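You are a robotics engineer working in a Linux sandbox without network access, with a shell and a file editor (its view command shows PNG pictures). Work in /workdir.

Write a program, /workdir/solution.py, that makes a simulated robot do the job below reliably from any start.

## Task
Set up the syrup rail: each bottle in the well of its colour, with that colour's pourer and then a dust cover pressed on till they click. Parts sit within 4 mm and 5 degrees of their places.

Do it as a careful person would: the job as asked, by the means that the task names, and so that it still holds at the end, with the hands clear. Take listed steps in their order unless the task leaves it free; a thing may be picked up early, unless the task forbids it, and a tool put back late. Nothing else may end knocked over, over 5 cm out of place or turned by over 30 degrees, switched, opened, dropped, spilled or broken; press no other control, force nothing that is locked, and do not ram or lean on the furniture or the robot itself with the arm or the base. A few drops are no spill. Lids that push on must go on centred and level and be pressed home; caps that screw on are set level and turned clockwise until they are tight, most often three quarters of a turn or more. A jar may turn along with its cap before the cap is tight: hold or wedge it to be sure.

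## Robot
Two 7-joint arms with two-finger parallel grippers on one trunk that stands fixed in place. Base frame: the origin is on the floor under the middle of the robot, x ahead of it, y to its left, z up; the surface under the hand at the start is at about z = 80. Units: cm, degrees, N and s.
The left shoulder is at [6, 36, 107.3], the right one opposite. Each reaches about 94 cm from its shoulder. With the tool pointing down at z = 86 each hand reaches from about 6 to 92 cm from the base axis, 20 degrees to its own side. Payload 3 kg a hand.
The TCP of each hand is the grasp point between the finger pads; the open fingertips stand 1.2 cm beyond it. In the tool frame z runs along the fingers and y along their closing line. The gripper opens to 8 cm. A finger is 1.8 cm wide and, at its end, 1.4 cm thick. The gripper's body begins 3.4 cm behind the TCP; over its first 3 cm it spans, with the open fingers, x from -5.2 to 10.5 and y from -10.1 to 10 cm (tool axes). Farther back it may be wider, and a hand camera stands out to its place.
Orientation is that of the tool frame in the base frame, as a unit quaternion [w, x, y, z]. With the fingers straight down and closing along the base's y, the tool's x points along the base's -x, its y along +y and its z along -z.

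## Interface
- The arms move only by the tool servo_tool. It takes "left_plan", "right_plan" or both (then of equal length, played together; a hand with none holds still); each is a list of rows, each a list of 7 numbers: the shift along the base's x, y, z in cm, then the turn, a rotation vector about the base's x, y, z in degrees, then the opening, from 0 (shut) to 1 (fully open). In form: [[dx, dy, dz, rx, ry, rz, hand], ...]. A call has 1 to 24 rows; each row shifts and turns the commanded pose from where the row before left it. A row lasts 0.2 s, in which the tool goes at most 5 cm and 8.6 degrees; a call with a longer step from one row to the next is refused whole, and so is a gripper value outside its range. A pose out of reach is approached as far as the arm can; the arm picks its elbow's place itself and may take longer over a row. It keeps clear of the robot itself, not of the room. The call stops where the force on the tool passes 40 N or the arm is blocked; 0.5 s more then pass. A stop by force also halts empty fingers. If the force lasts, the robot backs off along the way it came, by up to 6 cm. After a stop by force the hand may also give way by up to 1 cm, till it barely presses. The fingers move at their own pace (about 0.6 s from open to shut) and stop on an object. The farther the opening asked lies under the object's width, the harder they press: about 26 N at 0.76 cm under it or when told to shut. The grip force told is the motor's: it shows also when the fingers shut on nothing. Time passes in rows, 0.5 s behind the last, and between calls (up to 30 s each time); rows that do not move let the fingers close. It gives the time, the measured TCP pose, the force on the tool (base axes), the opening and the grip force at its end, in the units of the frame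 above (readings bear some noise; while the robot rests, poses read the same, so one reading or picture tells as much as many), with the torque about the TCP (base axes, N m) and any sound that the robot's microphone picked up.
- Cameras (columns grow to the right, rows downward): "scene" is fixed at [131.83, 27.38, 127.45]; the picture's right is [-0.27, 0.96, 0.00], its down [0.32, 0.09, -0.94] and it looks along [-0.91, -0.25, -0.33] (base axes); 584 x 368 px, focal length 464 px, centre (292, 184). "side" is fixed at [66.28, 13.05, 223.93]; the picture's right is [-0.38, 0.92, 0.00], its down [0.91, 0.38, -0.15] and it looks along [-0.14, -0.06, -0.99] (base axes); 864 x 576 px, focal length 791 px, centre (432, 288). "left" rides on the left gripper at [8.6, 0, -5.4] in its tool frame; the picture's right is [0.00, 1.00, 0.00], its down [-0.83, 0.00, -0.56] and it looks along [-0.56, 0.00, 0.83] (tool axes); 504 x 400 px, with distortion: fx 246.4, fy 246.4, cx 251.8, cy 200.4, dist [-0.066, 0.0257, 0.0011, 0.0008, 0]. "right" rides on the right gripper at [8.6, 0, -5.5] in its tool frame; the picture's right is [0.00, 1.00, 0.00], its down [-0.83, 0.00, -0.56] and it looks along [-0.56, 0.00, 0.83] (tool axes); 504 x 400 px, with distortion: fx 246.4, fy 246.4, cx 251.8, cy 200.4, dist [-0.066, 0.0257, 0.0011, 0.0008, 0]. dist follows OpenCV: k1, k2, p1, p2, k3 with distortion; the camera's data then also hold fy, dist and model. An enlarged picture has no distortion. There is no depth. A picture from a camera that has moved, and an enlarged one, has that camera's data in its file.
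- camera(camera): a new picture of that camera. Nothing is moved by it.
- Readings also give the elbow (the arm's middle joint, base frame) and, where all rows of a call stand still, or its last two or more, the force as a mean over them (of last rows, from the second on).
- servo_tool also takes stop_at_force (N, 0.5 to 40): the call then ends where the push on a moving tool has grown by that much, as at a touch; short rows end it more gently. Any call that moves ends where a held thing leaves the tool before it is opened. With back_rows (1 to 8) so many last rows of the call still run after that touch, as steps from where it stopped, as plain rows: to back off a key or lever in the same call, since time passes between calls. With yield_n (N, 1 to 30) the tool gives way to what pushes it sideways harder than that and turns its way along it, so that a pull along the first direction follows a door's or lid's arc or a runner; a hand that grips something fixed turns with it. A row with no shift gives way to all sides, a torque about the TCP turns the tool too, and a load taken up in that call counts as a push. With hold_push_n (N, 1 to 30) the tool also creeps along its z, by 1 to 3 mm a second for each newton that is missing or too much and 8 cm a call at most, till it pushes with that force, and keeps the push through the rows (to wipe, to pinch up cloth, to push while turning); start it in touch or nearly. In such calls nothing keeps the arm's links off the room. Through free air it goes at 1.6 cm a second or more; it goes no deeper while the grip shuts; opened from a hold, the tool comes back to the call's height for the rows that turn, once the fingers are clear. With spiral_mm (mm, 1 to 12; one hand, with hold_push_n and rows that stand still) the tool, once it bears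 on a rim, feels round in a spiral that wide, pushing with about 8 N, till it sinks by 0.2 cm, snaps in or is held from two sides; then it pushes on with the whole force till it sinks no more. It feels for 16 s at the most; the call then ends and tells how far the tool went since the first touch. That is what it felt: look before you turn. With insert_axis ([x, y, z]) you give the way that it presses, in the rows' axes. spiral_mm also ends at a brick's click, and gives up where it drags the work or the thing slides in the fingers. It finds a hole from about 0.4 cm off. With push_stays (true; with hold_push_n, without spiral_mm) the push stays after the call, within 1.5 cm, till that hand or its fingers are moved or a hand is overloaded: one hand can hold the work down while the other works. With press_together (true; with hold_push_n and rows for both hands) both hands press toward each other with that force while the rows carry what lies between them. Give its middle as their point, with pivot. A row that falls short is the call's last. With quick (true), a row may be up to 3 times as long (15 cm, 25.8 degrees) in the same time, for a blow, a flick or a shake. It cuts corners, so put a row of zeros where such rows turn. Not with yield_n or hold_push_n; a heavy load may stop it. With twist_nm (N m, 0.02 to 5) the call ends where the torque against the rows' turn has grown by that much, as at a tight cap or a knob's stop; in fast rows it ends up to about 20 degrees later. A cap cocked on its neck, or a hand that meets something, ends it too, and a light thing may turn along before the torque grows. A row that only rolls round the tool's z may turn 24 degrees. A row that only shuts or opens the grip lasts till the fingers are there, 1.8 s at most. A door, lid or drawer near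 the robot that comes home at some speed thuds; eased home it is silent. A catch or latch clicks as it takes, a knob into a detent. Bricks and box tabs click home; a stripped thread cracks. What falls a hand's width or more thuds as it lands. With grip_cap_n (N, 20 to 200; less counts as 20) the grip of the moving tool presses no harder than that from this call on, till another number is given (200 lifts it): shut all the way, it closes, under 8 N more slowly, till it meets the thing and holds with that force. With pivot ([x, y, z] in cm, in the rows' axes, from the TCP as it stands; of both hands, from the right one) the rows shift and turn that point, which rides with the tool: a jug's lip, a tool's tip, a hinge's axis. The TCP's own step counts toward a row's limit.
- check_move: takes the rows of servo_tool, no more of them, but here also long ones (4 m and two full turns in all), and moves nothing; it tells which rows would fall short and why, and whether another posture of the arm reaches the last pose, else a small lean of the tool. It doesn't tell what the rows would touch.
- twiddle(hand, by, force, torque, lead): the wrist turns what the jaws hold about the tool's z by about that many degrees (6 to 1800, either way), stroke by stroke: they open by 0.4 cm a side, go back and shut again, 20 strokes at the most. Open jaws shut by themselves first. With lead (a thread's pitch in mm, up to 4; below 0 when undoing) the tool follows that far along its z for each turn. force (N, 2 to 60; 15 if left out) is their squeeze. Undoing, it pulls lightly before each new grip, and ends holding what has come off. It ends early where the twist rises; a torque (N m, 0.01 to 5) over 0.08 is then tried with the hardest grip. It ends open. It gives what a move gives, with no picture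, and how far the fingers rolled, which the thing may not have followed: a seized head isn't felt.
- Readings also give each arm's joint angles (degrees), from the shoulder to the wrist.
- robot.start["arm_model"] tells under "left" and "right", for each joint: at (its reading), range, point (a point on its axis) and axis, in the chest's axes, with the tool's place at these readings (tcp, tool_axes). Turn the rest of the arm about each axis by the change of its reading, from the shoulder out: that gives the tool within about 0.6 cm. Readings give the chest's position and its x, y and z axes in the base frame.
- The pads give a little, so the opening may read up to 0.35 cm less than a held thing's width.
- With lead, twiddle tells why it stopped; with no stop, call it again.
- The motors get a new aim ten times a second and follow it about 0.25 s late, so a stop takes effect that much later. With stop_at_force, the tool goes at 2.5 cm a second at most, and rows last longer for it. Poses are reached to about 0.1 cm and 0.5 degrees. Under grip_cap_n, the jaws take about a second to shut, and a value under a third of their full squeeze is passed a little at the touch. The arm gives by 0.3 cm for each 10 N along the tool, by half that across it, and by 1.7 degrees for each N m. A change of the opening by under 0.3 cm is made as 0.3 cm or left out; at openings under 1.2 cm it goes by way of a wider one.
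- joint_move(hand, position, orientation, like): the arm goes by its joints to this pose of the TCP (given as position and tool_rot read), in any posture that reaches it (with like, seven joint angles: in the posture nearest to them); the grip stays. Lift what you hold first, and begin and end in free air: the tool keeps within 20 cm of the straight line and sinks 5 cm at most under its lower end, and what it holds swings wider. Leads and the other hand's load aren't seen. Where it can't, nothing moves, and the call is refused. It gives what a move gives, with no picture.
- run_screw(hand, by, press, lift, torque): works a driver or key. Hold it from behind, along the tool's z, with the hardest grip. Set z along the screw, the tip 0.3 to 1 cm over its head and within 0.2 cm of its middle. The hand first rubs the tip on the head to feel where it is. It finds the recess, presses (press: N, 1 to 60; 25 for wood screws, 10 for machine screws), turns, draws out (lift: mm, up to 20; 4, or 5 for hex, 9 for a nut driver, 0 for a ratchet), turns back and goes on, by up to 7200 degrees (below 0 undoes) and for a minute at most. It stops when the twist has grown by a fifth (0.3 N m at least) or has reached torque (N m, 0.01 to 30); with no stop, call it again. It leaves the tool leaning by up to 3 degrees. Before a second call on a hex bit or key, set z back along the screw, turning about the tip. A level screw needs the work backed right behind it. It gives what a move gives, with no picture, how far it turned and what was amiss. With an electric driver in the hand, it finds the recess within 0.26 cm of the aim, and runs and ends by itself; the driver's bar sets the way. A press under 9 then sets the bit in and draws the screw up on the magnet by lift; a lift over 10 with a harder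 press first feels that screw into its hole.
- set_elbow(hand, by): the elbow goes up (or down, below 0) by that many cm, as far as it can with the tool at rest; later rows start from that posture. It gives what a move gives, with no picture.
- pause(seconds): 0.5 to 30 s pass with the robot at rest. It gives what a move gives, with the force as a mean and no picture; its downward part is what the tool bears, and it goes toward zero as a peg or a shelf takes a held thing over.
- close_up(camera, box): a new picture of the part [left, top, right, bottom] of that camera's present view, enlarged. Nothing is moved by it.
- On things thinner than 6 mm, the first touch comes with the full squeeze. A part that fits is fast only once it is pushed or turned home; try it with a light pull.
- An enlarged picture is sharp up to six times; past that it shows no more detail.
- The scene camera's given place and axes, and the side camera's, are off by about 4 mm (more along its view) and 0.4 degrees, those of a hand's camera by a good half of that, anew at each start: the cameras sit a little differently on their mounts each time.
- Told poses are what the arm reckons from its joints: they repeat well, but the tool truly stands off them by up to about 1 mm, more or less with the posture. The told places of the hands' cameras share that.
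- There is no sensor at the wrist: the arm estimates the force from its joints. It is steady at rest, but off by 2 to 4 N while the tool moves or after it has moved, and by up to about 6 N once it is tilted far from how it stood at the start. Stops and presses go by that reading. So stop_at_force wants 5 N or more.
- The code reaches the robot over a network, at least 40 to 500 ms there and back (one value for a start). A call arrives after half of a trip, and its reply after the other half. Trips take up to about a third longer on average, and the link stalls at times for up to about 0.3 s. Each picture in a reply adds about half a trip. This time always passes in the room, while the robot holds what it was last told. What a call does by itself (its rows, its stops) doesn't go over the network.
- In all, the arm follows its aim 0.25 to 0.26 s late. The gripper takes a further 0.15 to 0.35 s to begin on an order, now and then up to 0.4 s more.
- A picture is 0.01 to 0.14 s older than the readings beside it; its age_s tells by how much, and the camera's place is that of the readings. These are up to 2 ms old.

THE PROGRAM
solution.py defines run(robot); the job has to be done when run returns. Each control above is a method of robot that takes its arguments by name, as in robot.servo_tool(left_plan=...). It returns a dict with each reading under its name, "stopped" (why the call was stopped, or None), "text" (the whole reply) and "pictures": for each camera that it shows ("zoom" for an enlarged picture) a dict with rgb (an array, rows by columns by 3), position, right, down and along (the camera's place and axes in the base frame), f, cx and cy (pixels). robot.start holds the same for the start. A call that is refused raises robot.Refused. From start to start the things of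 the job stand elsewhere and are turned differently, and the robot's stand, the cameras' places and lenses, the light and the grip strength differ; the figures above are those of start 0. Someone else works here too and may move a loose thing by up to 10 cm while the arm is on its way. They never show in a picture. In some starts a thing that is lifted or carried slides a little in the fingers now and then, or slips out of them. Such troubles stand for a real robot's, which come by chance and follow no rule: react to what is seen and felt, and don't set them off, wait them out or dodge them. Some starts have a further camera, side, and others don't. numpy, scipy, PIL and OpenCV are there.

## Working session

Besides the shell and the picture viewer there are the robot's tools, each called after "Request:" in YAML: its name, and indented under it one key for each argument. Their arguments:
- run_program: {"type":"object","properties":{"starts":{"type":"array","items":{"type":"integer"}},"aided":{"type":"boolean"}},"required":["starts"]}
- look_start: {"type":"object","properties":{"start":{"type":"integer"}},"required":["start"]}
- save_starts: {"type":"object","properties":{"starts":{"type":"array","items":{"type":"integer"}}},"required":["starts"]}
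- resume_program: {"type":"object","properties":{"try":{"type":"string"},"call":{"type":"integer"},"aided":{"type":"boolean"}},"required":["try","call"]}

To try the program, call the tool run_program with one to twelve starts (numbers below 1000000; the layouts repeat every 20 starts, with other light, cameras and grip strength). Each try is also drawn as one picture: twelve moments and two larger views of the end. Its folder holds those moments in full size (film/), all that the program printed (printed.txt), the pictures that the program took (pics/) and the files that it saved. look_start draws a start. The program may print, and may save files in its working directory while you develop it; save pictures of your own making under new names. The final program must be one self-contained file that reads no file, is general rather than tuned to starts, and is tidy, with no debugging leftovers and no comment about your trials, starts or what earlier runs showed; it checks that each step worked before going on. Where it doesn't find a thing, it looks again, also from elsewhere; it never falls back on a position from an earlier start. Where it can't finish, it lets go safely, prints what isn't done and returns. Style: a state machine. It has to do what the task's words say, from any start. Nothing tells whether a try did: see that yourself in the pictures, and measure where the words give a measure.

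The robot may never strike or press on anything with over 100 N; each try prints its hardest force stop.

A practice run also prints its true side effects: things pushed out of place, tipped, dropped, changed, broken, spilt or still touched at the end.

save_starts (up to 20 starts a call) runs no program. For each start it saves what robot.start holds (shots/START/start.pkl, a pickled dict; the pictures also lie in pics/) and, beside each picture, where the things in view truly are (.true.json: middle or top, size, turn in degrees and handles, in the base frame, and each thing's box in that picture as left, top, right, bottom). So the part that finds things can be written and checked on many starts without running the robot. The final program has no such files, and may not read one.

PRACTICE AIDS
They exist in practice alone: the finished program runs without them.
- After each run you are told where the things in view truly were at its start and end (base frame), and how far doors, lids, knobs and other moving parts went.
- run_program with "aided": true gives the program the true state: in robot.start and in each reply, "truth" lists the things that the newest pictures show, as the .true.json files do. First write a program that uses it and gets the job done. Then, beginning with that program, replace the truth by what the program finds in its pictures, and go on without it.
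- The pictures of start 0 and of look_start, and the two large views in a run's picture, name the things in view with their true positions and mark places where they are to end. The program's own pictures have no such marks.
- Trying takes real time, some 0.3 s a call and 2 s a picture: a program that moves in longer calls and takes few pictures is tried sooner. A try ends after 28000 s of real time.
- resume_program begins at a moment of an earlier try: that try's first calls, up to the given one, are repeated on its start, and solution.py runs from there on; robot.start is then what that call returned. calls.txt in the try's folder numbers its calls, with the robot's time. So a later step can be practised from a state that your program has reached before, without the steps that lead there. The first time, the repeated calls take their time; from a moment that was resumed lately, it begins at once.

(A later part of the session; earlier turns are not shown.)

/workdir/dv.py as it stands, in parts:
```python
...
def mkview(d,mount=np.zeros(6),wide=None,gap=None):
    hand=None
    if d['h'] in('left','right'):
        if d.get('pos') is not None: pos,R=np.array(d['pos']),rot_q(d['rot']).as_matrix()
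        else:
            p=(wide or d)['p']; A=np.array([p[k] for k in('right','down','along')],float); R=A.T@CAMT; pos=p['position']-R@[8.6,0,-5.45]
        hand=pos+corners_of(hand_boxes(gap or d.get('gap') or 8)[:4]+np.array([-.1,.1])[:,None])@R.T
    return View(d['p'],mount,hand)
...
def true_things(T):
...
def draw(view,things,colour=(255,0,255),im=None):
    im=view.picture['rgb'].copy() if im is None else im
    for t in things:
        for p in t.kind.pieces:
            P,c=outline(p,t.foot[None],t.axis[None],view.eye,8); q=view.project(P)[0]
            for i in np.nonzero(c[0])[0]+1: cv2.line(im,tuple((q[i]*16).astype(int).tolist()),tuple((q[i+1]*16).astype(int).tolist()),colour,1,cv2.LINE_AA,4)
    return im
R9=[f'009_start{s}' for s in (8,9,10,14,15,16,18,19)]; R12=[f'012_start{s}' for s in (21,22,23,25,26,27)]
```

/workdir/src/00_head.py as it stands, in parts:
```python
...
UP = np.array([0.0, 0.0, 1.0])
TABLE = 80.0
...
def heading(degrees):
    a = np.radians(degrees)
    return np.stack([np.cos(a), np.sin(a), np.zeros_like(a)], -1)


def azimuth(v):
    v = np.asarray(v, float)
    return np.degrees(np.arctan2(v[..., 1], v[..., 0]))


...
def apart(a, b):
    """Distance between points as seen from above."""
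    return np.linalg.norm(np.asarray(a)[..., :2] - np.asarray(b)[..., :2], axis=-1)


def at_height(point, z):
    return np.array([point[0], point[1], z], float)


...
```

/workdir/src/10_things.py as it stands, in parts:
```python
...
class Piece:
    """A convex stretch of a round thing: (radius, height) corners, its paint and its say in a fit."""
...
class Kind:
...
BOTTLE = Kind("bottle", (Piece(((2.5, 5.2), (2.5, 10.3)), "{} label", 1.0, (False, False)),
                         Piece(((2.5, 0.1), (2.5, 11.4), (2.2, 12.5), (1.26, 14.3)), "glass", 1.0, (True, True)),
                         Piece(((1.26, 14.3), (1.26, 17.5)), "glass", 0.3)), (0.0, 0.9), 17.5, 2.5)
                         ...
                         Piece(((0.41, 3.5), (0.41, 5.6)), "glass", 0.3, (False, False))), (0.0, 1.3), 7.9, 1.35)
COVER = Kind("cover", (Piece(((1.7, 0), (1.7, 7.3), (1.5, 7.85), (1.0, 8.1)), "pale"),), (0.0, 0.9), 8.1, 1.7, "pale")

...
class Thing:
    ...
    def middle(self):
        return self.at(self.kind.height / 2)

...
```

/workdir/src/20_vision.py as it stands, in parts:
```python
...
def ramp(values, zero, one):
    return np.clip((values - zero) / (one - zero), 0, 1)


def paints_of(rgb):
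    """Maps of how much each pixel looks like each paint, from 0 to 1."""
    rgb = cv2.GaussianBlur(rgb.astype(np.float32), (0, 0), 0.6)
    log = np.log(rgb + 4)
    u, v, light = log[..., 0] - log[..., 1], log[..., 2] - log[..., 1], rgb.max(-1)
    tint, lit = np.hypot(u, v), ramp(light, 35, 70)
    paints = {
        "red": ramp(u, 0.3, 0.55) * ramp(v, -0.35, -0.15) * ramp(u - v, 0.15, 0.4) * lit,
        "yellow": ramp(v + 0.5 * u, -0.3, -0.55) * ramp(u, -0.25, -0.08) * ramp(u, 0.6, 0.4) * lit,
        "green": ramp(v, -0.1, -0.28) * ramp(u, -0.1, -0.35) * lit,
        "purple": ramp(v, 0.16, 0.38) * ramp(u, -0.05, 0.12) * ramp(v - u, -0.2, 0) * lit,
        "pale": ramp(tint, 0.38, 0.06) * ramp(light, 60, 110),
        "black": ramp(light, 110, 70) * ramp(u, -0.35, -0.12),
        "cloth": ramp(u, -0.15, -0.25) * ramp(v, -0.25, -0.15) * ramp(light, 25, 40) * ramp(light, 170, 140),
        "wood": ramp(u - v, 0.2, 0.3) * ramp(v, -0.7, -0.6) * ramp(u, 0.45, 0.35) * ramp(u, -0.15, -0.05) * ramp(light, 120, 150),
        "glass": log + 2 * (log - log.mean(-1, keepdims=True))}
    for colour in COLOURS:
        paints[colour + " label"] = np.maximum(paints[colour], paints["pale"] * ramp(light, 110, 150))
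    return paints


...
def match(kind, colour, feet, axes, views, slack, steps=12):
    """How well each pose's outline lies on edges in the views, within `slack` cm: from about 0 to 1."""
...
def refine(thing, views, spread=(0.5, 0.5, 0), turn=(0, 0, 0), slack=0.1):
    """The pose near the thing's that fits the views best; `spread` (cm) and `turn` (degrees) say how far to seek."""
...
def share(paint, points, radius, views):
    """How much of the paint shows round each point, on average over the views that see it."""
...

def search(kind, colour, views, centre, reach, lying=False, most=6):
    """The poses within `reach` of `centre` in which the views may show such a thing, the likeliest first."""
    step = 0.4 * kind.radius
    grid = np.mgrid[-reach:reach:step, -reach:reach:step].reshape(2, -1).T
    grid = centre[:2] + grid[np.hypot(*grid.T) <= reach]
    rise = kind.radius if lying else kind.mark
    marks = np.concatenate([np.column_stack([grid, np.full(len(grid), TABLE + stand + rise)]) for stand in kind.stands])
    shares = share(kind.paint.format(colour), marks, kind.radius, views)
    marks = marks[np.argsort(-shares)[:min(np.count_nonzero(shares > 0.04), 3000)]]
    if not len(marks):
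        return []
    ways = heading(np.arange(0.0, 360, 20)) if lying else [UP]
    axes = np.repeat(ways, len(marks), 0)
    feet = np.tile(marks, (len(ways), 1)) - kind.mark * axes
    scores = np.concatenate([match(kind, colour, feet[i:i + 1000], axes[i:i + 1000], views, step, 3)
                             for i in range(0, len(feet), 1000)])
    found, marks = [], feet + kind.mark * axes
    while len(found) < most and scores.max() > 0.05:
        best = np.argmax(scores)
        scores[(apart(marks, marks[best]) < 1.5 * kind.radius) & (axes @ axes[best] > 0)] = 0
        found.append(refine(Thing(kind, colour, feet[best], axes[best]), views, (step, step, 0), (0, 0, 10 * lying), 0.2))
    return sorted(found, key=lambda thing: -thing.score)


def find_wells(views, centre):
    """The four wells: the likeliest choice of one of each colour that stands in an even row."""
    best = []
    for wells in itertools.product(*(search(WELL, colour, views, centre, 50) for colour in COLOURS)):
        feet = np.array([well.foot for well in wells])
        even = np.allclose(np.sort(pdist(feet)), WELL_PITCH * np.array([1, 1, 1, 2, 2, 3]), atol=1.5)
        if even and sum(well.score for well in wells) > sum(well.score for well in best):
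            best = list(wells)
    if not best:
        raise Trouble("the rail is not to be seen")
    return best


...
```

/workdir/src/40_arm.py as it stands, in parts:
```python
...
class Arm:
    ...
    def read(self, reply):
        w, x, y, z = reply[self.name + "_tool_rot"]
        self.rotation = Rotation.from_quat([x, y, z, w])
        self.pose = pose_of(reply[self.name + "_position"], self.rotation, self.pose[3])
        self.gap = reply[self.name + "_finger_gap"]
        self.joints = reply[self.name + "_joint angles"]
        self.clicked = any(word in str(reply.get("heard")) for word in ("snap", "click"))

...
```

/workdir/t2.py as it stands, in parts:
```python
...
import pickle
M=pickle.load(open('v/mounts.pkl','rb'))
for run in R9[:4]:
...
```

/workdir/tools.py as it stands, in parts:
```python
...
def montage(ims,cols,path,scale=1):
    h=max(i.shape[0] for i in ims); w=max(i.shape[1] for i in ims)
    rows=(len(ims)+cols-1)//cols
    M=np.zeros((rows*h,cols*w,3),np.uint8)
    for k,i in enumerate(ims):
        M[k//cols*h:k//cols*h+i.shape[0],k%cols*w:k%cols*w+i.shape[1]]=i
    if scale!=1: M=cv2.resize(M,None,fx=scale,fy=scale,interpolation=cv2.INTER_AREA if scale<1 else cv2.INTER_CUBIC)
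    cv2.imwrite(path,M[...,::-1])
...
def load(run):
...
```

```bash
cd /workdir && python - <<'EOF'
s=open('src/20_vision.py').read()
a=s.index('def search('); b=s.index('def find_wells')
s=s[:a]+'''def search(kind, colour, views, places, lying=False, most=6):
    """The poses, at or near the places, in which the views may show such a thing, the likeliest first."""
    rise, paint = kind.radius if lying else kind.mark, kind.paint.format(colour)
    marks = np.concatenate([places + (TABLE + stand + rise) * UP for stand in kind.stands])
    blobs = share(paint, marks, kind.radius, views) - share(paint, marks, 3 * kind.radius, views)
    marks = marks[np.argsort(-blobs)[:min(np.count_nonzero(blobs > 0.02), 1500)]]
    if not len(marks):
        return []
    ways = heading(np.arange(0.0, 360, 20)) if lying else [UP]
    axes, marks = np.repeat(ways, len(marks), 0), np.tile(marks, (len(ways), 1))
    feet, slack = marks - kind.mark * axes, 0.35 * kind.radius
    scores = np.concatenate([match(kind, colour, feet[i:i + 1000], axes[i:i + 1000], views, slack, 3)
                             for i in range(0, len(feet), 1000)])
    found = []
    while len(found) < most and scores.max() > 0.05:
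        best = np.argmax(scores)
        scores[(apart(marks, marks[best]) < (1.5 + lying) * kind.radius) & (axes @ axes[best] > 0)] = 0
        found.append(refine(Thing(kind, colour, feet[best], axes[best]), views, (slack, slack, 0), (0, 0, 10 * lying), 0.25))
    return sorted(found, key=lambda thing: -thing.score)


def grid_round(centre, reach, step=0.6):
    """Points at height 0 that fill a circle."""
    offsets = np.mgrid[-reach:reach:step, -reach:reach:step, 0:1].reshape(3, -1).T
    return at_height(centre, 0) + offsets[np.linalg.norm(offsets, axis=1) <= reach]


'''+s[b:]
s=s.replace('def find_wells(views, centre):','def find_wells(views, places):').replace('views, centre, 50)','views, places)')
open('src/20_vision.py','w').write(s)
EOF
cat > t6.py <<'EOF'
from dv import *
G=grid_round([60,0],60); G=G[(G[:,0]>40)&(G[:,0]<85)]
for run in R12[:4]:
    D=load(run); 
    for h,kinds in(('right',(POURER,COVER)),('left',(BOTTLE,))):
        DD=[d for d in D if d['tag']=='survey' and d['h']==h]; V=[mkview(d) for d in DD]
        T=true_things(list({(t['name'],tuple(t['centre'])):t for d in DD for t in d['truth']}.values()))
        P=G[np.min([apart(G,w.foot) for w in T if w.kind is WELL],0)>4]
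        for kind in kinds:
            for col in (COLOURS if kind is not COVER else [None]):
                t0=time.time(); TT=[t for t in T if t.kind is kind and t.colour==col]
                F=sorted(search(kind,col,V,P,most=5 if col else 8)+search(kind,col,V,P,True,most=5 if col else 10),key=lambda t:-t.score)
                out=[]
                for f in F[:4 if col else 11]:
                    n=min(TT,key=lambda t:apart(t.c,f.middle)) if TT else None; e=apart(n.c,f.middle) if n else 99
                    out.append('%.2f%s'%(f.score,'UL'[not f.upright])+(':%.1f'%e if e<2.5 else 'X(%d,%d)'%tuple(f.middle[:2])))
                print(run[9:],kind.name,col,''.join('UL'[t.t['tilt']>20] for t in TT),'|',*out,'%.0fs'%(time.time()-t0))
EOF
python t6.py
```

```text
21 pourer red U | 0.50U:0.6 0.37L:0.9 0.36L:0.7 0.28LX(49,29) 1s
21 pourer yellow U | 0.58U:0.5 0.44L:1.1 0.44L:1.3 0.41L:0.5 1s
21 pourer green U | 0.40U:0.4 0.32L:1.7 0.29L:0.8 0.28L:0.3 1s
21 pourer purple L | 0.68L:0.4 0.51L:2.2 0.31U:1.0 0.28LX(63,-6) 1s
21 cover None LLLL | 0.80L:0.2 0.80L:0.4 0.79L:0.5 0.78L:0.8 0.68L:0.4 0.65L:0.8 0.64L:0.4 0.64L:0.5 0.60L:1.5 0.56L:1.6 0.41UX(75,-12) 2s
21 bottle red U | 0.34UX(49,25) 0.32UX(57,13) 0.31LX(56,13) 0.29LX(57,14) 2s
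21 bottle yellow U | 0.48U:0.1 0.32UX(57,13) 0.31UX(53,5) 0.30LX(58,12) 2s
21 bottle green L | 0.52L:0.9 0.50L:1.6 0.30LX(57,5) 0.30LX(59,4) 2s
21 bottle purple U | 0.31UX(61,-1) 0.31LX(62,-4) 0.30UX(61,-1) 0.29LX(61,0) 2s
22 pourer red U | 0.51U:0.1 0.38L:0.6 0.37L:0.6 0.35L:0.7 1s
22 pourer yellow U | 0.60U:0.3 0.47U:0.9 0.44L:0.9 0.44L:0.9 1s
22 pourer green L | 0.64L:0.2 0.48L:2.2 0.26U:1.0 0.25LX(60,6) 1s
22 pourer purple L | 0.72L:0.2 0.53L:2.0 0.39U:1.0 0.39U:1.0 1s
22 cover None UUUU | 0.63U:0.1 0.54U:0.1 0.52U:0.2 0.51U:0.1 0.33LX(56,-6) 0.32UX(56,5) 0.30LX(56,4) 0.30LX(56,3) 0.30UX(63,14) 0.30LX(57,11) 0.29UX(63,-8) 2s
22 bottle red U | 0.31UX(57,13) 0.29LX(56,14) 0.28LX(56,15) 0.27UX(62,22) 2s
22 bottle yellow L | 0.54L:0.3 0.48L:2.0 0.35U:1.0 0.35U:0.9 2s
22 bottle green L | 0.60L:0.5 0.47L:1.6 0.31LX(55,6) 0.30L:1.2 2s
22 bottle purple U | 0.30LX(57,-3) 0.28LX(57,0) 0.26UX(57,-1) 0.25UX(56,-1) 2s
23 pourer red U | 0.52U:0.1 0.52U:0.1 0.37L:0.7 0.36LX(68,20) 1s
23 pourer yellow U | 0.62U:0.4 0.46L:0.9 0.46L:1.3 0.46U:0.9 1s
23 pourer green U | 0.40U:0.1 0.32L:1.6 0.31U:0.7 0.31L:0.5 1s
23 pourer purple L | 0.71L:0.1 0.52L:2.1 0.33U:1.2 0.33U:1.2 1s
23 cover None LLLL | 0.78L:0.1 0.77L:0.3 0.68L:0.3 0.68L:0.7 0.65L:0.1 0.65L:0.1 0.65L:0.2 0.64L:0.3 0.41U:2.2 0.41U:2.2 0.33UX(51,-4) 2s
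23 bottle red U | 0.33UX(65,19) 0.30LX(62,15) 0.29UX(66,20) 0.28LX(64,16) 2s
23 bottle yellow U | 0.55U:0.2 0.31LX(62,13) 0.30LX(58,8) 0.30UX(63,14) 2s
23 bottle green L | 0.59L:0.1 0.39UX(64,10) 0.38L:2.0 0.30UX(55,4) 2s
23 bottle purple U | 0.32UX(55,0) 0.31UX(55,3) 0.30UX(55,0) 0.29LX(55,0) 2s
25 pourer red U | 0.49U:0.1 0.38L:0.5 0.37L:0.6 0.33LX(50,28) 1s
25 pourer yellow U | 0.57U:0.7 0.43L:0.5 0.41L:0.8 0.41L:0.7 1s
25 pourer green L | 0.51L:0.7 0.41L:1.8 0.35U:0.8 0.35U:0.8 1s
25 pourer purple L | 0.67L:0.3 0.52L:2.4 0.52L:2.4 0.34U:1.4 1s
25 cover None LLLL | 0.81L:0.4 0.81L:0.3 0.80L:0.3 0.79L:0.2 0.79L:0.7 0.78L:0.4 0.77L:0.3 0.74L:0.2 0.73L:0.4 0.63L:1.3 0.46UX(49,3) 2s
25 bottle red U | 0.35UX(49,25) 0.30UX(58,12) 0.28LX(68,-16) 0.27LX(57,11) 2s
25 bottle yellow U | 0.48U:0.3 0.30UX(58,13) 0.29LX(59,10) 0.28LX(59,12) 2s
25 bottle green L | 0.57L:0.2 0.46L:2.0 0.29LX(58,4) 0.28LX(61,2) 2s
25 bottle purple U | 0.31LX(63,-5) 0.30UX(62,-3) 0.28LX(62,-1) 0.25LX(54,-2) 2s
```

```bash
cd /workdir && cat > t7.py <<'EOF'
from dv import *
ims=[]
for run in R12:
    D=load(run); Z={}
    for i,d in enumerate(D):
        if d['tag'].startswith('close') and d['key']=='zoom': Z.setdefault(d['tag'],[]).append(i)
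    for tag,I in Z.items():
        c=np.array([*map(float,tag.split()[-2:]),0]); t=min(true_things(D[I[0]]['truth']),key=lambda t:apart(t.c,c))
        if t.kind is WELL or (t.kind is not COVER and run!=R12[0]): continue
        V=[mkview(D[i],wide=D[i-1]) for i in I]; P=grid_round(c,3)
        F=search(t.kind,t.colour,V,P,most=2)+search(t.kind,t.colour,V,P,True,most=3)
        F=sorted([refine(f,V,(.3,.3,.3),(0,0,0) if f.upright else (3,3,3),.07) for f in F],key=lambda t:-t.score)
        print(run[9:],t,t.t['tilt'],*['%.2f%s%d'%(f.score,'UL'[not f.upright],azimuth(f.axis)) for f in F[:3]],np.round(F[0].middle-t.c,1))
        if t.t['tilt']>20 and len(ims)<18: ims.append(draw(V[0],F[:1])[40:360,60:440])
montage(ims,6,'v/b3.png',0.8)
EOF
python t7.py
```

```text
Traceback (most recent call last):
  File "/workdir/t7.py", line 8, in <module>
    c=np.array([*map(float,tag.split()[-2:]),0]); t=min(true_things(D[I[0]]['truth']),key=lambda t:apart(t.c,c))
                                                    ~~~^^^^^^^^^^^^^^^^^^^^^^^^^^^^^^^^^^^^^^^^^^^^^^^^^^^^^^^^^
  File "/workdir/t7.py", line 8, in <lambda>
    c=np.array([*map(float,tag.split()[-2:]),0]); t=min(true_things(D[I[0]]['truth']),key=lambda t:apart(t.c,c))
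                                                                                                         ^^^
AttributeError: 'Thing' object has no attribute 'c'
```

View /workdir/v/b3.png

```text
The path /workdir/v/b3.png does not exist. Please provide a valid path.
```

```bash
cd /workdir && sed -i "s/min(true_things(D\[I\[0\]\]\['truth'\]),key/min([t for t in true_things(D[I[0]]['truth']) if t.kind is not WELL],key/" t7.py && python t7.py && echo done
```

```text
21 red pourer 0 0.54U0 0.54U0 0.24L122 [-0.4  0.1 -0.3]
21 cover 90 0.82L176 0.70L-3 0.18U0 [-0.4 -0.  -0. ]
21 yellow pourer 0 0.54U0 0.54U0 0.24L-51 [-0.3 -0.1 -0.2]
21 cover 90 0.46L109 0.44L-70 0.23U0 [-0.4  0.1 -0. ]
21 green pourer 0 0.39U0 0.39U0 0.22L-90 [-0.3  0.1 -0.4]
21 cover 90 0.80L27 0.72L-151 0.19U0 [-0.4  0.1 -0.1]
21 purple pourer 92 0.65L93 0.44L-86 0.21U0 [-0.4 -0.1 -0.1]
21 cover 98 0.62L-94 0.59L84 0.24U0 [-0.3  0.2 -0. ]
21 yellow bottle 0 0.53U0 0.16L-13 0.15L140 [ 0.1  0.1 -0.1]
21 green bottle 90 0.50L58 0.41L-121 0.18U0 [ 0.3  0.3 -0. ]
22 cover 0 0.36U0 0.36U0 0.14L102 [0.1 0.  0.2]
22 cover 0 0.29U0 0.29U0 0.13L48 [0.1 0.  0.1]
22 cover 0 0.34U0 0.34U0 0.22L69 [ 0.1 -0.   0.2]
22 cover 0 0.33U0 0.33U0 0.28L-27 [ 0.1 -0.   0.2]
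23 cover 90 0.71L-134 0.68L45 0.15U0 [-0.   0.1 -0.1]
23 cover 90 0.68L153 0.64L-26 0.23U0 [-0.1  0.1 -0.1]
23 cover 90 0.76L76 0.64L-103 0.17U0 [ 0.  0. -0.]
23 cover 98 0.62L101 0.62L-78 0.21U0 [-0.   0.1 -0.1]
25 cover 90 0.79L-135 0.73L44 0.12U0 [ 0.2 -0.1 -0.4]
25 cover 90 0.78L89 0.66L-90 0.19U0 [ 0.2 -0.1 -0.4]
25 cover 90 0.80L64 0.67L-115 0.20U0 [ 0.2 -0.1 -0.3]
25 cover 90 0.78L-14 0.71L165 0.16U0 [ 0.2 -0.2 -0.6]
26 cover 0 0.43U0 0.43U0 0.14L103 [ 0.3 -0.1  0.2]
26 cover 90 0.70L46 0.60L-133 0.19U0 [ 0.2 -0.2 -0.2]
26 cover 90 0.47L110 0.46L-69 0.23U0 [ 0.3 -0.2 -0.1]
26 cover 90 0.74L-28 0.64L151 0.18U0 [ 0.3 -0.3 -0. ]
27 cover 90 0.68L-173 0.59L6 0.17U0 [-0.  0. -0.]
27 cover 90 0.56L-151 0.40L29 0.36L28 [-0.2 -0.1 -0.1]
27 cover 0 0.57U0 0.57U0 0.13L113 [-0.   0.   0.3]
27 cover 0 0.39U0 0.39U0 0.13L-98 [-0.  -0.   0.3]
done
```

View /workdir/v/b3.png

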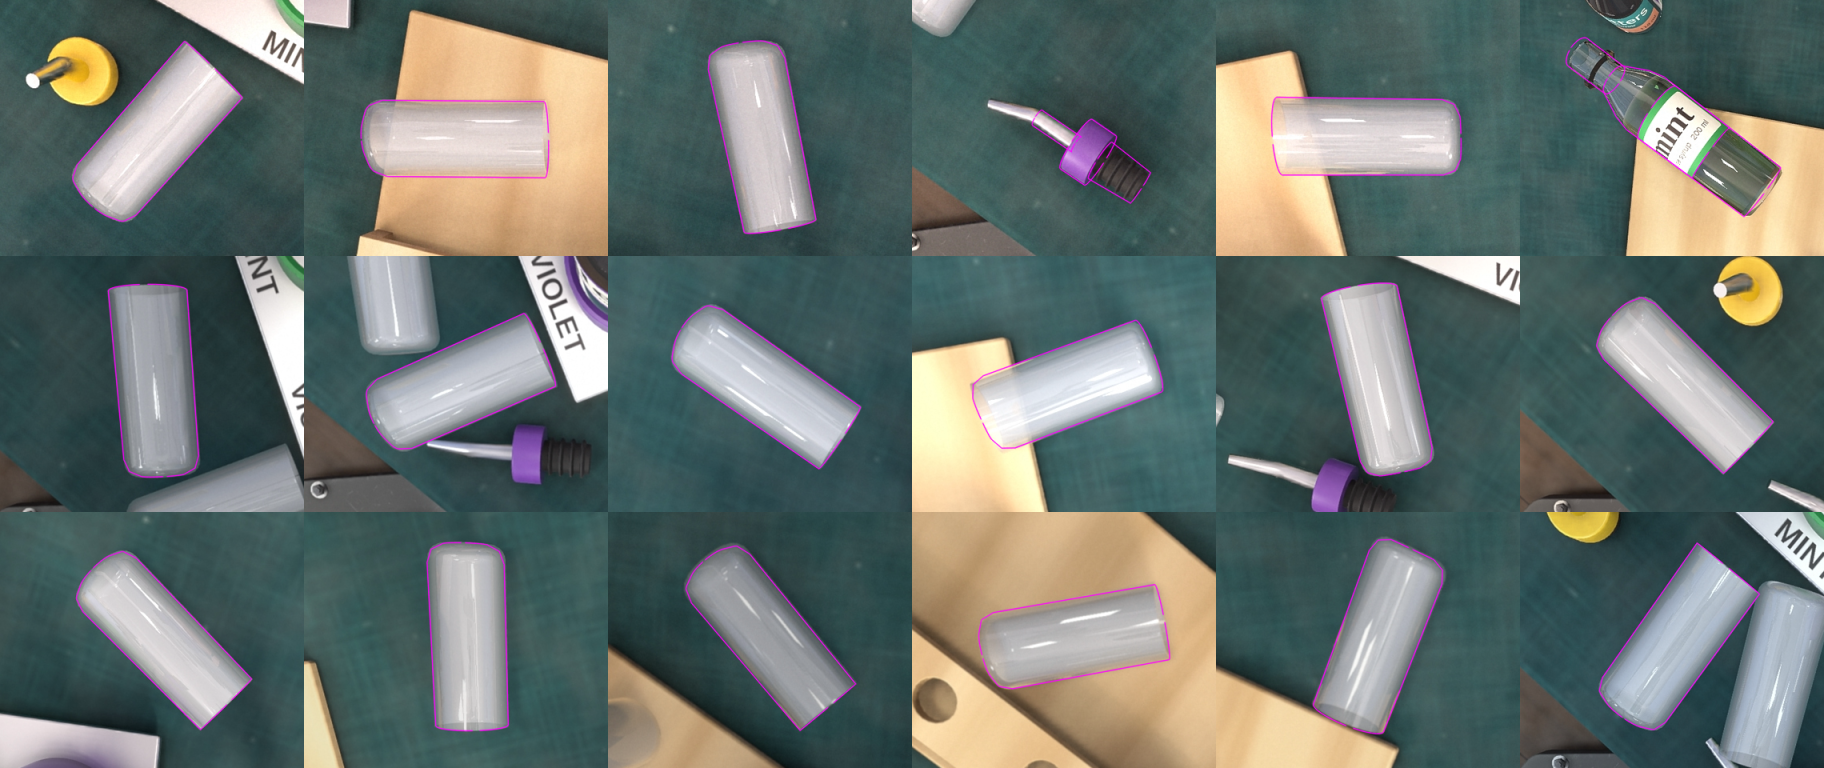

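```bash
cd /workdir && cat > t5.py <<'EOF'
from dv import *
import pickle
np.set_printoptions(precision=2,suppress=True,linewidth=200)
M=pickle.load(open('v/mounts.pkl','rb'))
def disc(r,h,w=1): return Piece(((r,h-.05),(r,h)),'glass',w)
S=[]
for run in R9:
    D=load(run)
    for i,d in enumerate(D):
        if d['key']=='zoom' and d['tag'] in('mouth',) and run!=R9[4]:
            v=mkview(d,M[run,d['h']],wide=D[i-1]); t=min([t for t in true_things(d['truth']) if t.kind is BOTTLE],key=lambda t:apart(t.foot,v.eye)); S.append((run,v,t))
for name,P in dict(a=(disc(2.45,11.4),),b=(disc(.93,17.5),),c=(disc(.84,16.5),),d=(disc(1.26,17.5),),e=(disc(1.62,15.8),),abc=(disc(2.45,11.4),disc(.93,17.5,.5),disc(.84,16.5,.5))).items():
    K=replace(BOTTLE,pieces=P); E=[]
    for run,v,t in S:
        f=refine(replace(t,kind=K,foot=t.foot+([.3,-.3,0] if name in('a','abc') else 0)),[v],(.4,.4,.3) if name in('a','abc') else (.1,.1,.3),slack=.04); E.append([*(f.foot-t.foot),f.score])
    E=np.array(E); G=E[:,:2].reshape(-1,4,2); 
    print(name,'mean',E.mean(0),'sd',E.std(0),'within-run sd',(G-G.mean(1,keepdims=True)).std((0,1)),'min',E[:,3].min())
EOF
python t5.py
python - <<'EOF'
s=open('/workdir/src/10_things.py').read()
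s=s.replace('''COVER = Kind("cover", (Piece(((1.7, 0), (1.7, 7.3), (1.5, 7.85), (1.0, 8.1)), "pale"),), (0.0, 0.9), 8.1, 1.7, "pale")''','''COVER = Kind("cover", tuple(Piece(((1.71, 0), (1.71, 7.3), (1.5, 7.85), (1.0, 8.1)), paint) for paint in ("pale", "glass")),
             (0.0, 0.9), 8.1, 1.7, "pale")''')
open('/workdir/src/10_things.py','w').write(s)
EOF
python t7.py | grep cover
```

```text
a mean [ 0.01 -0.01 -0.05  0.77] sd [0.08 0.09 0.23 0.07] within-run sd [0.04 0.06] min 0.5389778525843012
b mean [-0.02  0.05 -0.98  0.77] sd [0.09 0.07 1.07 0.12] within-run sd [0.07 0.05] min 0.5906247196394463
c mean [ 0.01  0.01 -0.36  0.89] sd [0.08 0.08 0.42 0.1 ] within-run sd [0.04 0.04] min 0.5600864823900776
d mean [0.04 0.08 0.35 0.56] sd [0.32 0.21 0.64 0.07] within-run sd [0.27 0.19] min 0.42751037481010307
e mean [0.14 0.08 0.41 0.54] sd [0.22 0.19 0.74 0.07] within-run sd [0.19 0.17] min 0.4091832312425428
abc mean [ 0.01 -0.   -0.05  0.79] sd [0.07 0.09 0.14 0.07] within-run sd [0.03 0.05] min 0.5050342806065975
21 cover 90 0.77L176 0.66L-3 0.21U0 [-0.4 -0.  -0.1]
21 cover 90 0.37L109 0.36L-70 0.20U0 [-0.4  0.1 -0.1]
21 cover 90 0.73L27 0.66L-151 0.20U0 [-0.4  0.1 -0.1]
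21 cover 98 0.57L-94 0.53L84 0.23U0 [-0.3  0.2 -0.1]
22 cover 0 0.32U0 0.32U0 0.15L102 [0.1 0.  0.2]
22 cover 0 0.26L62 0.26L-117 0.25L62 [ 2.3  0.1 -4.8]
22 cover 0 0.29U0 0.29U0 0.25L-117 [ 0.  -0.   0.1]
22 cover 0 0.35L-27 0.34L62 0.32L-117 [-1.9 -1.3 -4.4]
23 cover 90 0.68L-134 0.65L45 0.16U0 [-0.   0.1 -0.1]
23 cover 90 0.63L153 0.60L-26 0.28U0 [-0.1  0.1 -0.1]
23 cover 90 0.70L76 0.60L-102 0.19U0 [ 0.  0. -0.]
23 cover 98 0.55L101 0.55L-78 0.20U0 [-0.   0.1 -0.2]
25 cover 90 0.74L-135 0.68L44 0.17U0 [ 0.2 -0.1 -0.4]
25 cover 90 0.74L89 0.63L-90 0.20U0 [ 0.2 -0.1 -0.4]
25 cover 90 0.74L64 0.62L-115 0.20U0 [ 0.2 -0.1 -0.4]
25 cover 90 0.69L-14 0.63L165 0.17U0 [ 0.2 -0.2 -0.6]
26 cover 0 0.37U0 0.37U0 0.15L103 [ 0.3 -0.1  0.1]
26 cover 90 0.63L46 0.54L-133 0.20U0 [ 0.2 -0.2 -0.2]
26 cover 90 0.37L110 0.36L-69 0.20U0 [ 0.2 -0.1 -0.1]
26 cover 90 0.66L-28 0.58L151 0.17U0 [ 0.3 -0.3 -0.1]
27 cover 90 0.68L-173 0.59L6 0.20U0 [-0.  0. -0.]
27 cover 90 0.65L28 0.60L-151 0.17U0 [-0.   0.  -0.1]
27 cover 0 0.60U0 0.60U0 0.15L104 [0.  0.  0.2]
27 cover 0 0.34U0 0.34U0 0.32L173 [-0.  -0.   0.3]
```

```bash
cd /workdir && python - <<'EOF'
s=open('/workdir/src/10_things.py').read()
s=s.replace('''COVER = Kind("cover", tuple(Piece(((1.71, 0), (1.71, 7.3), (1.5, 7.85), (1.0, 8.1)), paint) for paint in ("pale", "glass")),
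             (0.0, 0.9), 8.1, 1.7, "pale")''','''COVER = Kind("cover", (Piece(((1.71, 0), (1.71, 7.3), (1.5, 7.85), (1.0, 8.1)), "pale"),), (0.0, 0.9), 8.1, 1.7, "pale")''')
open('/workdir/src/10_things.py','w').write(s)
s=open('/workdir/src/20_vision.py').read()
s=s.replace('"pale": ramp(tint, 0.38, 0.06) * ramp(light, 60, 110),','"pale": 4 * ramp(tint, 0.7, 0) * ramp(light, 20, 110),')
s=s.replace('paints["pale"] * ramp(light, 110, 150)','ramp(tint, 0.38, 0.06) * ramp(light, 110, 150)')
open('/workdir/src/20_vision.py','w').write(s)
EOF
cat > t4.py <<'EOF'
from dv import *
ims=[]
for run,keys in ((R12[1],['cover']),(R12[0],['cover 58']),(R12[2],['cover 57']),(R12[4],['cover 57'])):
    D=load(run); Z=[(i,d) for i,d in enumerate(D) if d['tag'].startswith('close') and d['key']=='zoom' and any(k in d['tag'] for k in keys)]
    for i,d in Z[:2]:
        v=mkview(d,wide=D[i-1]); ims+=[d['p']['rgb'],np.dstack([(v.paints['pale']*63).astype(np.uint8)]*3)]
montage(ims,4,'v/b3.png',0.7)
EOF
python t4.py; python t7.py | grep cover | cut -c1-50 | paste - - 
```

```text
21 cover 90 0.99L176 0.90L-3 0.25U0 [-0.4 -0.  -0.	21 cover 90 0.68L109 0.65L-70 0.36U0 [-0.4  0.1 -0
21 cover 90 0.99L27 0.95L-152 0.27U0 [-0.4  0.1 -0	21 cover 98 0.83L-94 0.80L84 0.37U0 [-0.3  0.2 -0.
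22 cover 0 0.49U0 0.49U0 0.23L101 [0.1 0.  0.2]	22 cover 0 0.43U0 0.43U0 0.25L64 [0.1 0.  0.1]
22 cover 0 0.49U0 0.49U0 0.34L62 [ 0.1 -0.   0.2]	22 cover 0 0.49U0 0.49U0 0.45L-27 [ 0.1 -0.   0.1]
23 cover 90 0.99L-134 0.97L45 0.23U0 [-0.   0.1 -0	23 cover 90 0.88L153 0.84L-26 0.29U0 [-0.   0.1 -0
23 cover 90 0.98L76 0.89L-102 0.25U0 [0.  0.1 0. ]	23 cover 98 0.87L-78 0.81L101 0.34U0 [ 0.  -0.1 -0
25 cover 90 0.99L-135 0.95L44 0.28U0 [ 0.2 -0.1 -0	25 cover 90 0.98L89 0.90L-90 0.28U0 [ 0.2 -0.  -0.
25 cover 90 0.99L65 0.91L-115 0.39U0 [ 0.2 -0.1 -0	25 cover 90 0.98L-14 0.95L165 0.29U0 [ 0.2 -0.2 -0
26 cover 0 0.58U0 0.58U0 0.37L150 [ 0.3 -0.1  0.2]	26 cover 90 0.97L46 0.90L-133 0.30U0 [ 0.2 -0.2 -0
26 cover 90 0.71L110 0.70L-69 0.45U0 [ 0.2 -0.2 -0	26 cover 90 0.97L-28 0.92L151 0.25U0 [ 0.3 -0.3 -0
27 cover 90 0.95L-173 0.87L6 0.26U0 [-0.1  0.   0.	27 cover 90 0.84L-151 0.64L28 0.55L27 [-0.2 -0.1 -
27 cover 0 0.95U0 0.95U0 0.29L115 [0.  0.  0.3]	27 cover 0 0.52U0 0.52U0 0.23L-8 [-0.  -0.   0.3]
```

View /workdir/v/b3.png

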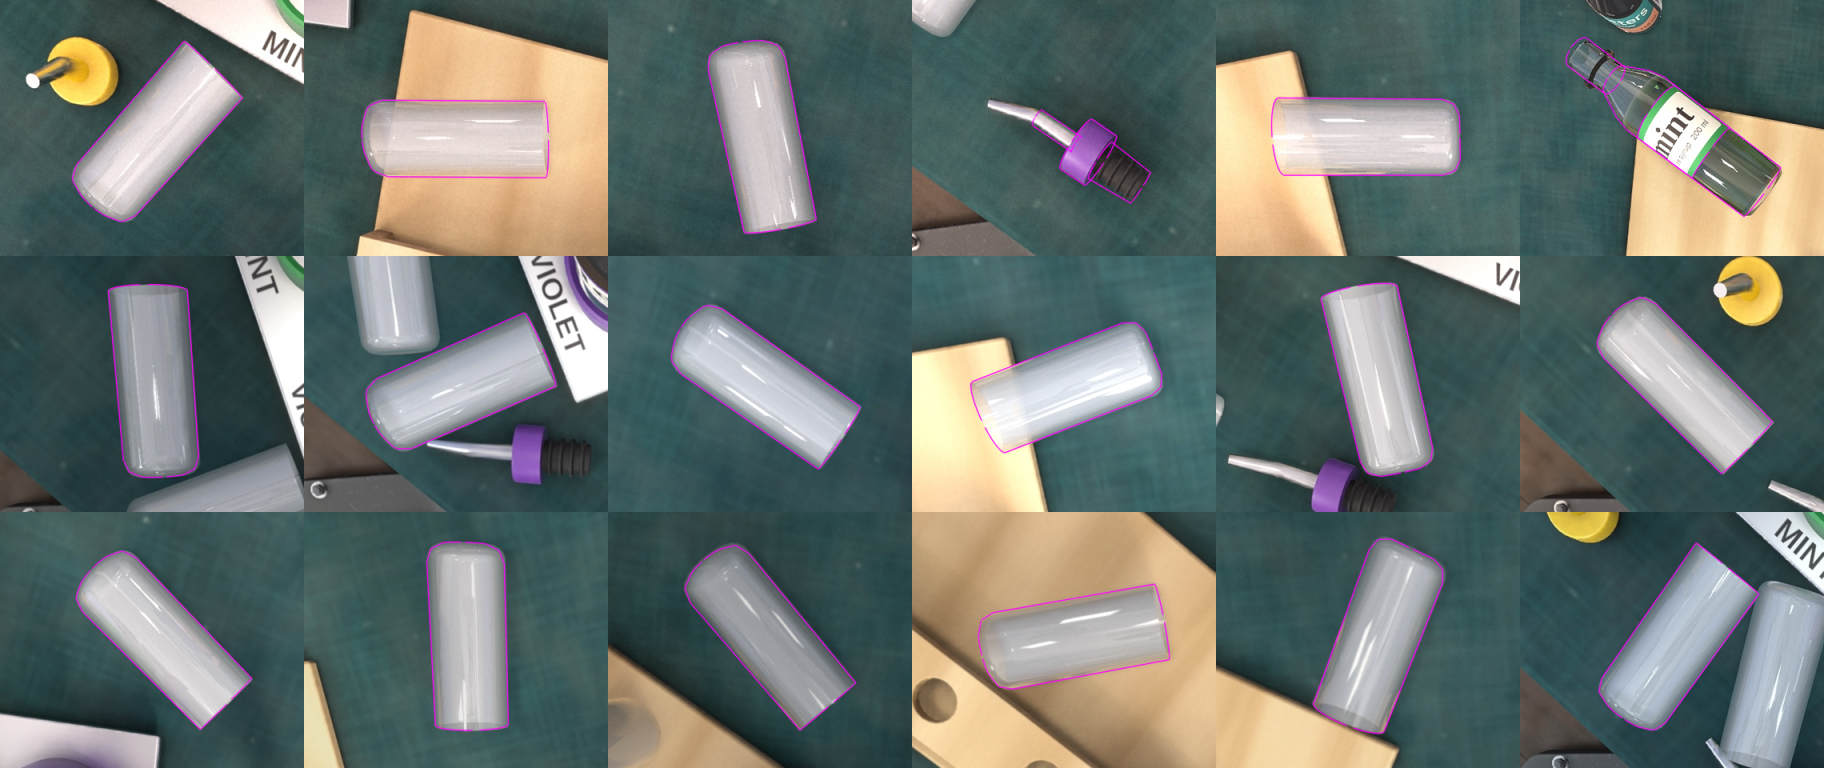

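```bash
cd /workdir && grep -n -A22 "def insert" e6.py | cut -c1-200
```

```text
(no output)
```

```bash
cd /workdir && grep -n -B1 -A1 "stop_at_force" e6.py | cut -c1-220 | head -50
```

```text
54-        r.go(h,tcp_for(B,102,psi,th),step=2)
55:        r.go(h,tcp_for(B,zc,psi,th),step=1,hold=1,stop_at_force=10)
56-        r.go(h,r.pos(h),o=0,hold=2,tag='grip'); shot(r,h,'bottle gripped')
--
67-            r.go(h,tcp_for(W[k]+off(psi,mm),zc+4.7,psi,th),att(psi,th),step=2,hold=2)
68:            r.go(h,r.pos(h)-[0,0,5.5],step=.5,stop_at_force=10,tag='TEST bottle %.1f'%mm)
69-            if r.pos(h)[2]<zc+1: break
--
85-        r.go(h,tcp_for(P,92,psi,th))
86:        r.go(h,tcp_for(P,86.25,psi,th),step=1,hold=1,stop_at_force=10)
87-        r.go(h,r.pos(h),o=0,hold=2,tag='grip'); shot(r,h,'pourer gripped')
--
98-            z=r.pos(h)-[0,0,4.6]
99:            r.go(h,z,step=.25,stop_at_force=14,tag='TEST pourer %.1f'%mm)
100-            if 'heard' in r.last: break
101-            if r.pos(h)[2]<A[2]-1.8:
102:                r.go(h,z,step=.25,stop_at_force=30,tag='press'); break
103-            r.go(h,r.pos(h)+[0,0,1])
--
116-        r.go(h,tcp_for(C,92,psi,th))
117:        r.go(h,tcp_for(C,87.6,psi,th),step=1,hold=1,stop_at_force=10)
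118-        r.go(h,r.pos(h),o=0,hold=2,tag='grip'); shot(r,h,'cover gripped')
--
127-        A=r.pos(h)+[0,0,100.3-t['foot_top_z'][0]]
128:        r.go(h,A,step=1,stop_at_force=8)
129-        for mm in (m,0):
--
131-            z=r.pos(h)-[0,0,5.6]
132:            r.go(h,z,step=.25,stop_at_force=14,tag='TEST cover %.1f'%mm)
133-            if 'heard' in r.last: break
134-            if r.pos(h)[2]<A[2]-3.0:
135:                r.go(h,z,step=.25,stop_at_force=30,tag='press'); break
136-            r.go(h,r.pos(h)+[0,0,1])
```

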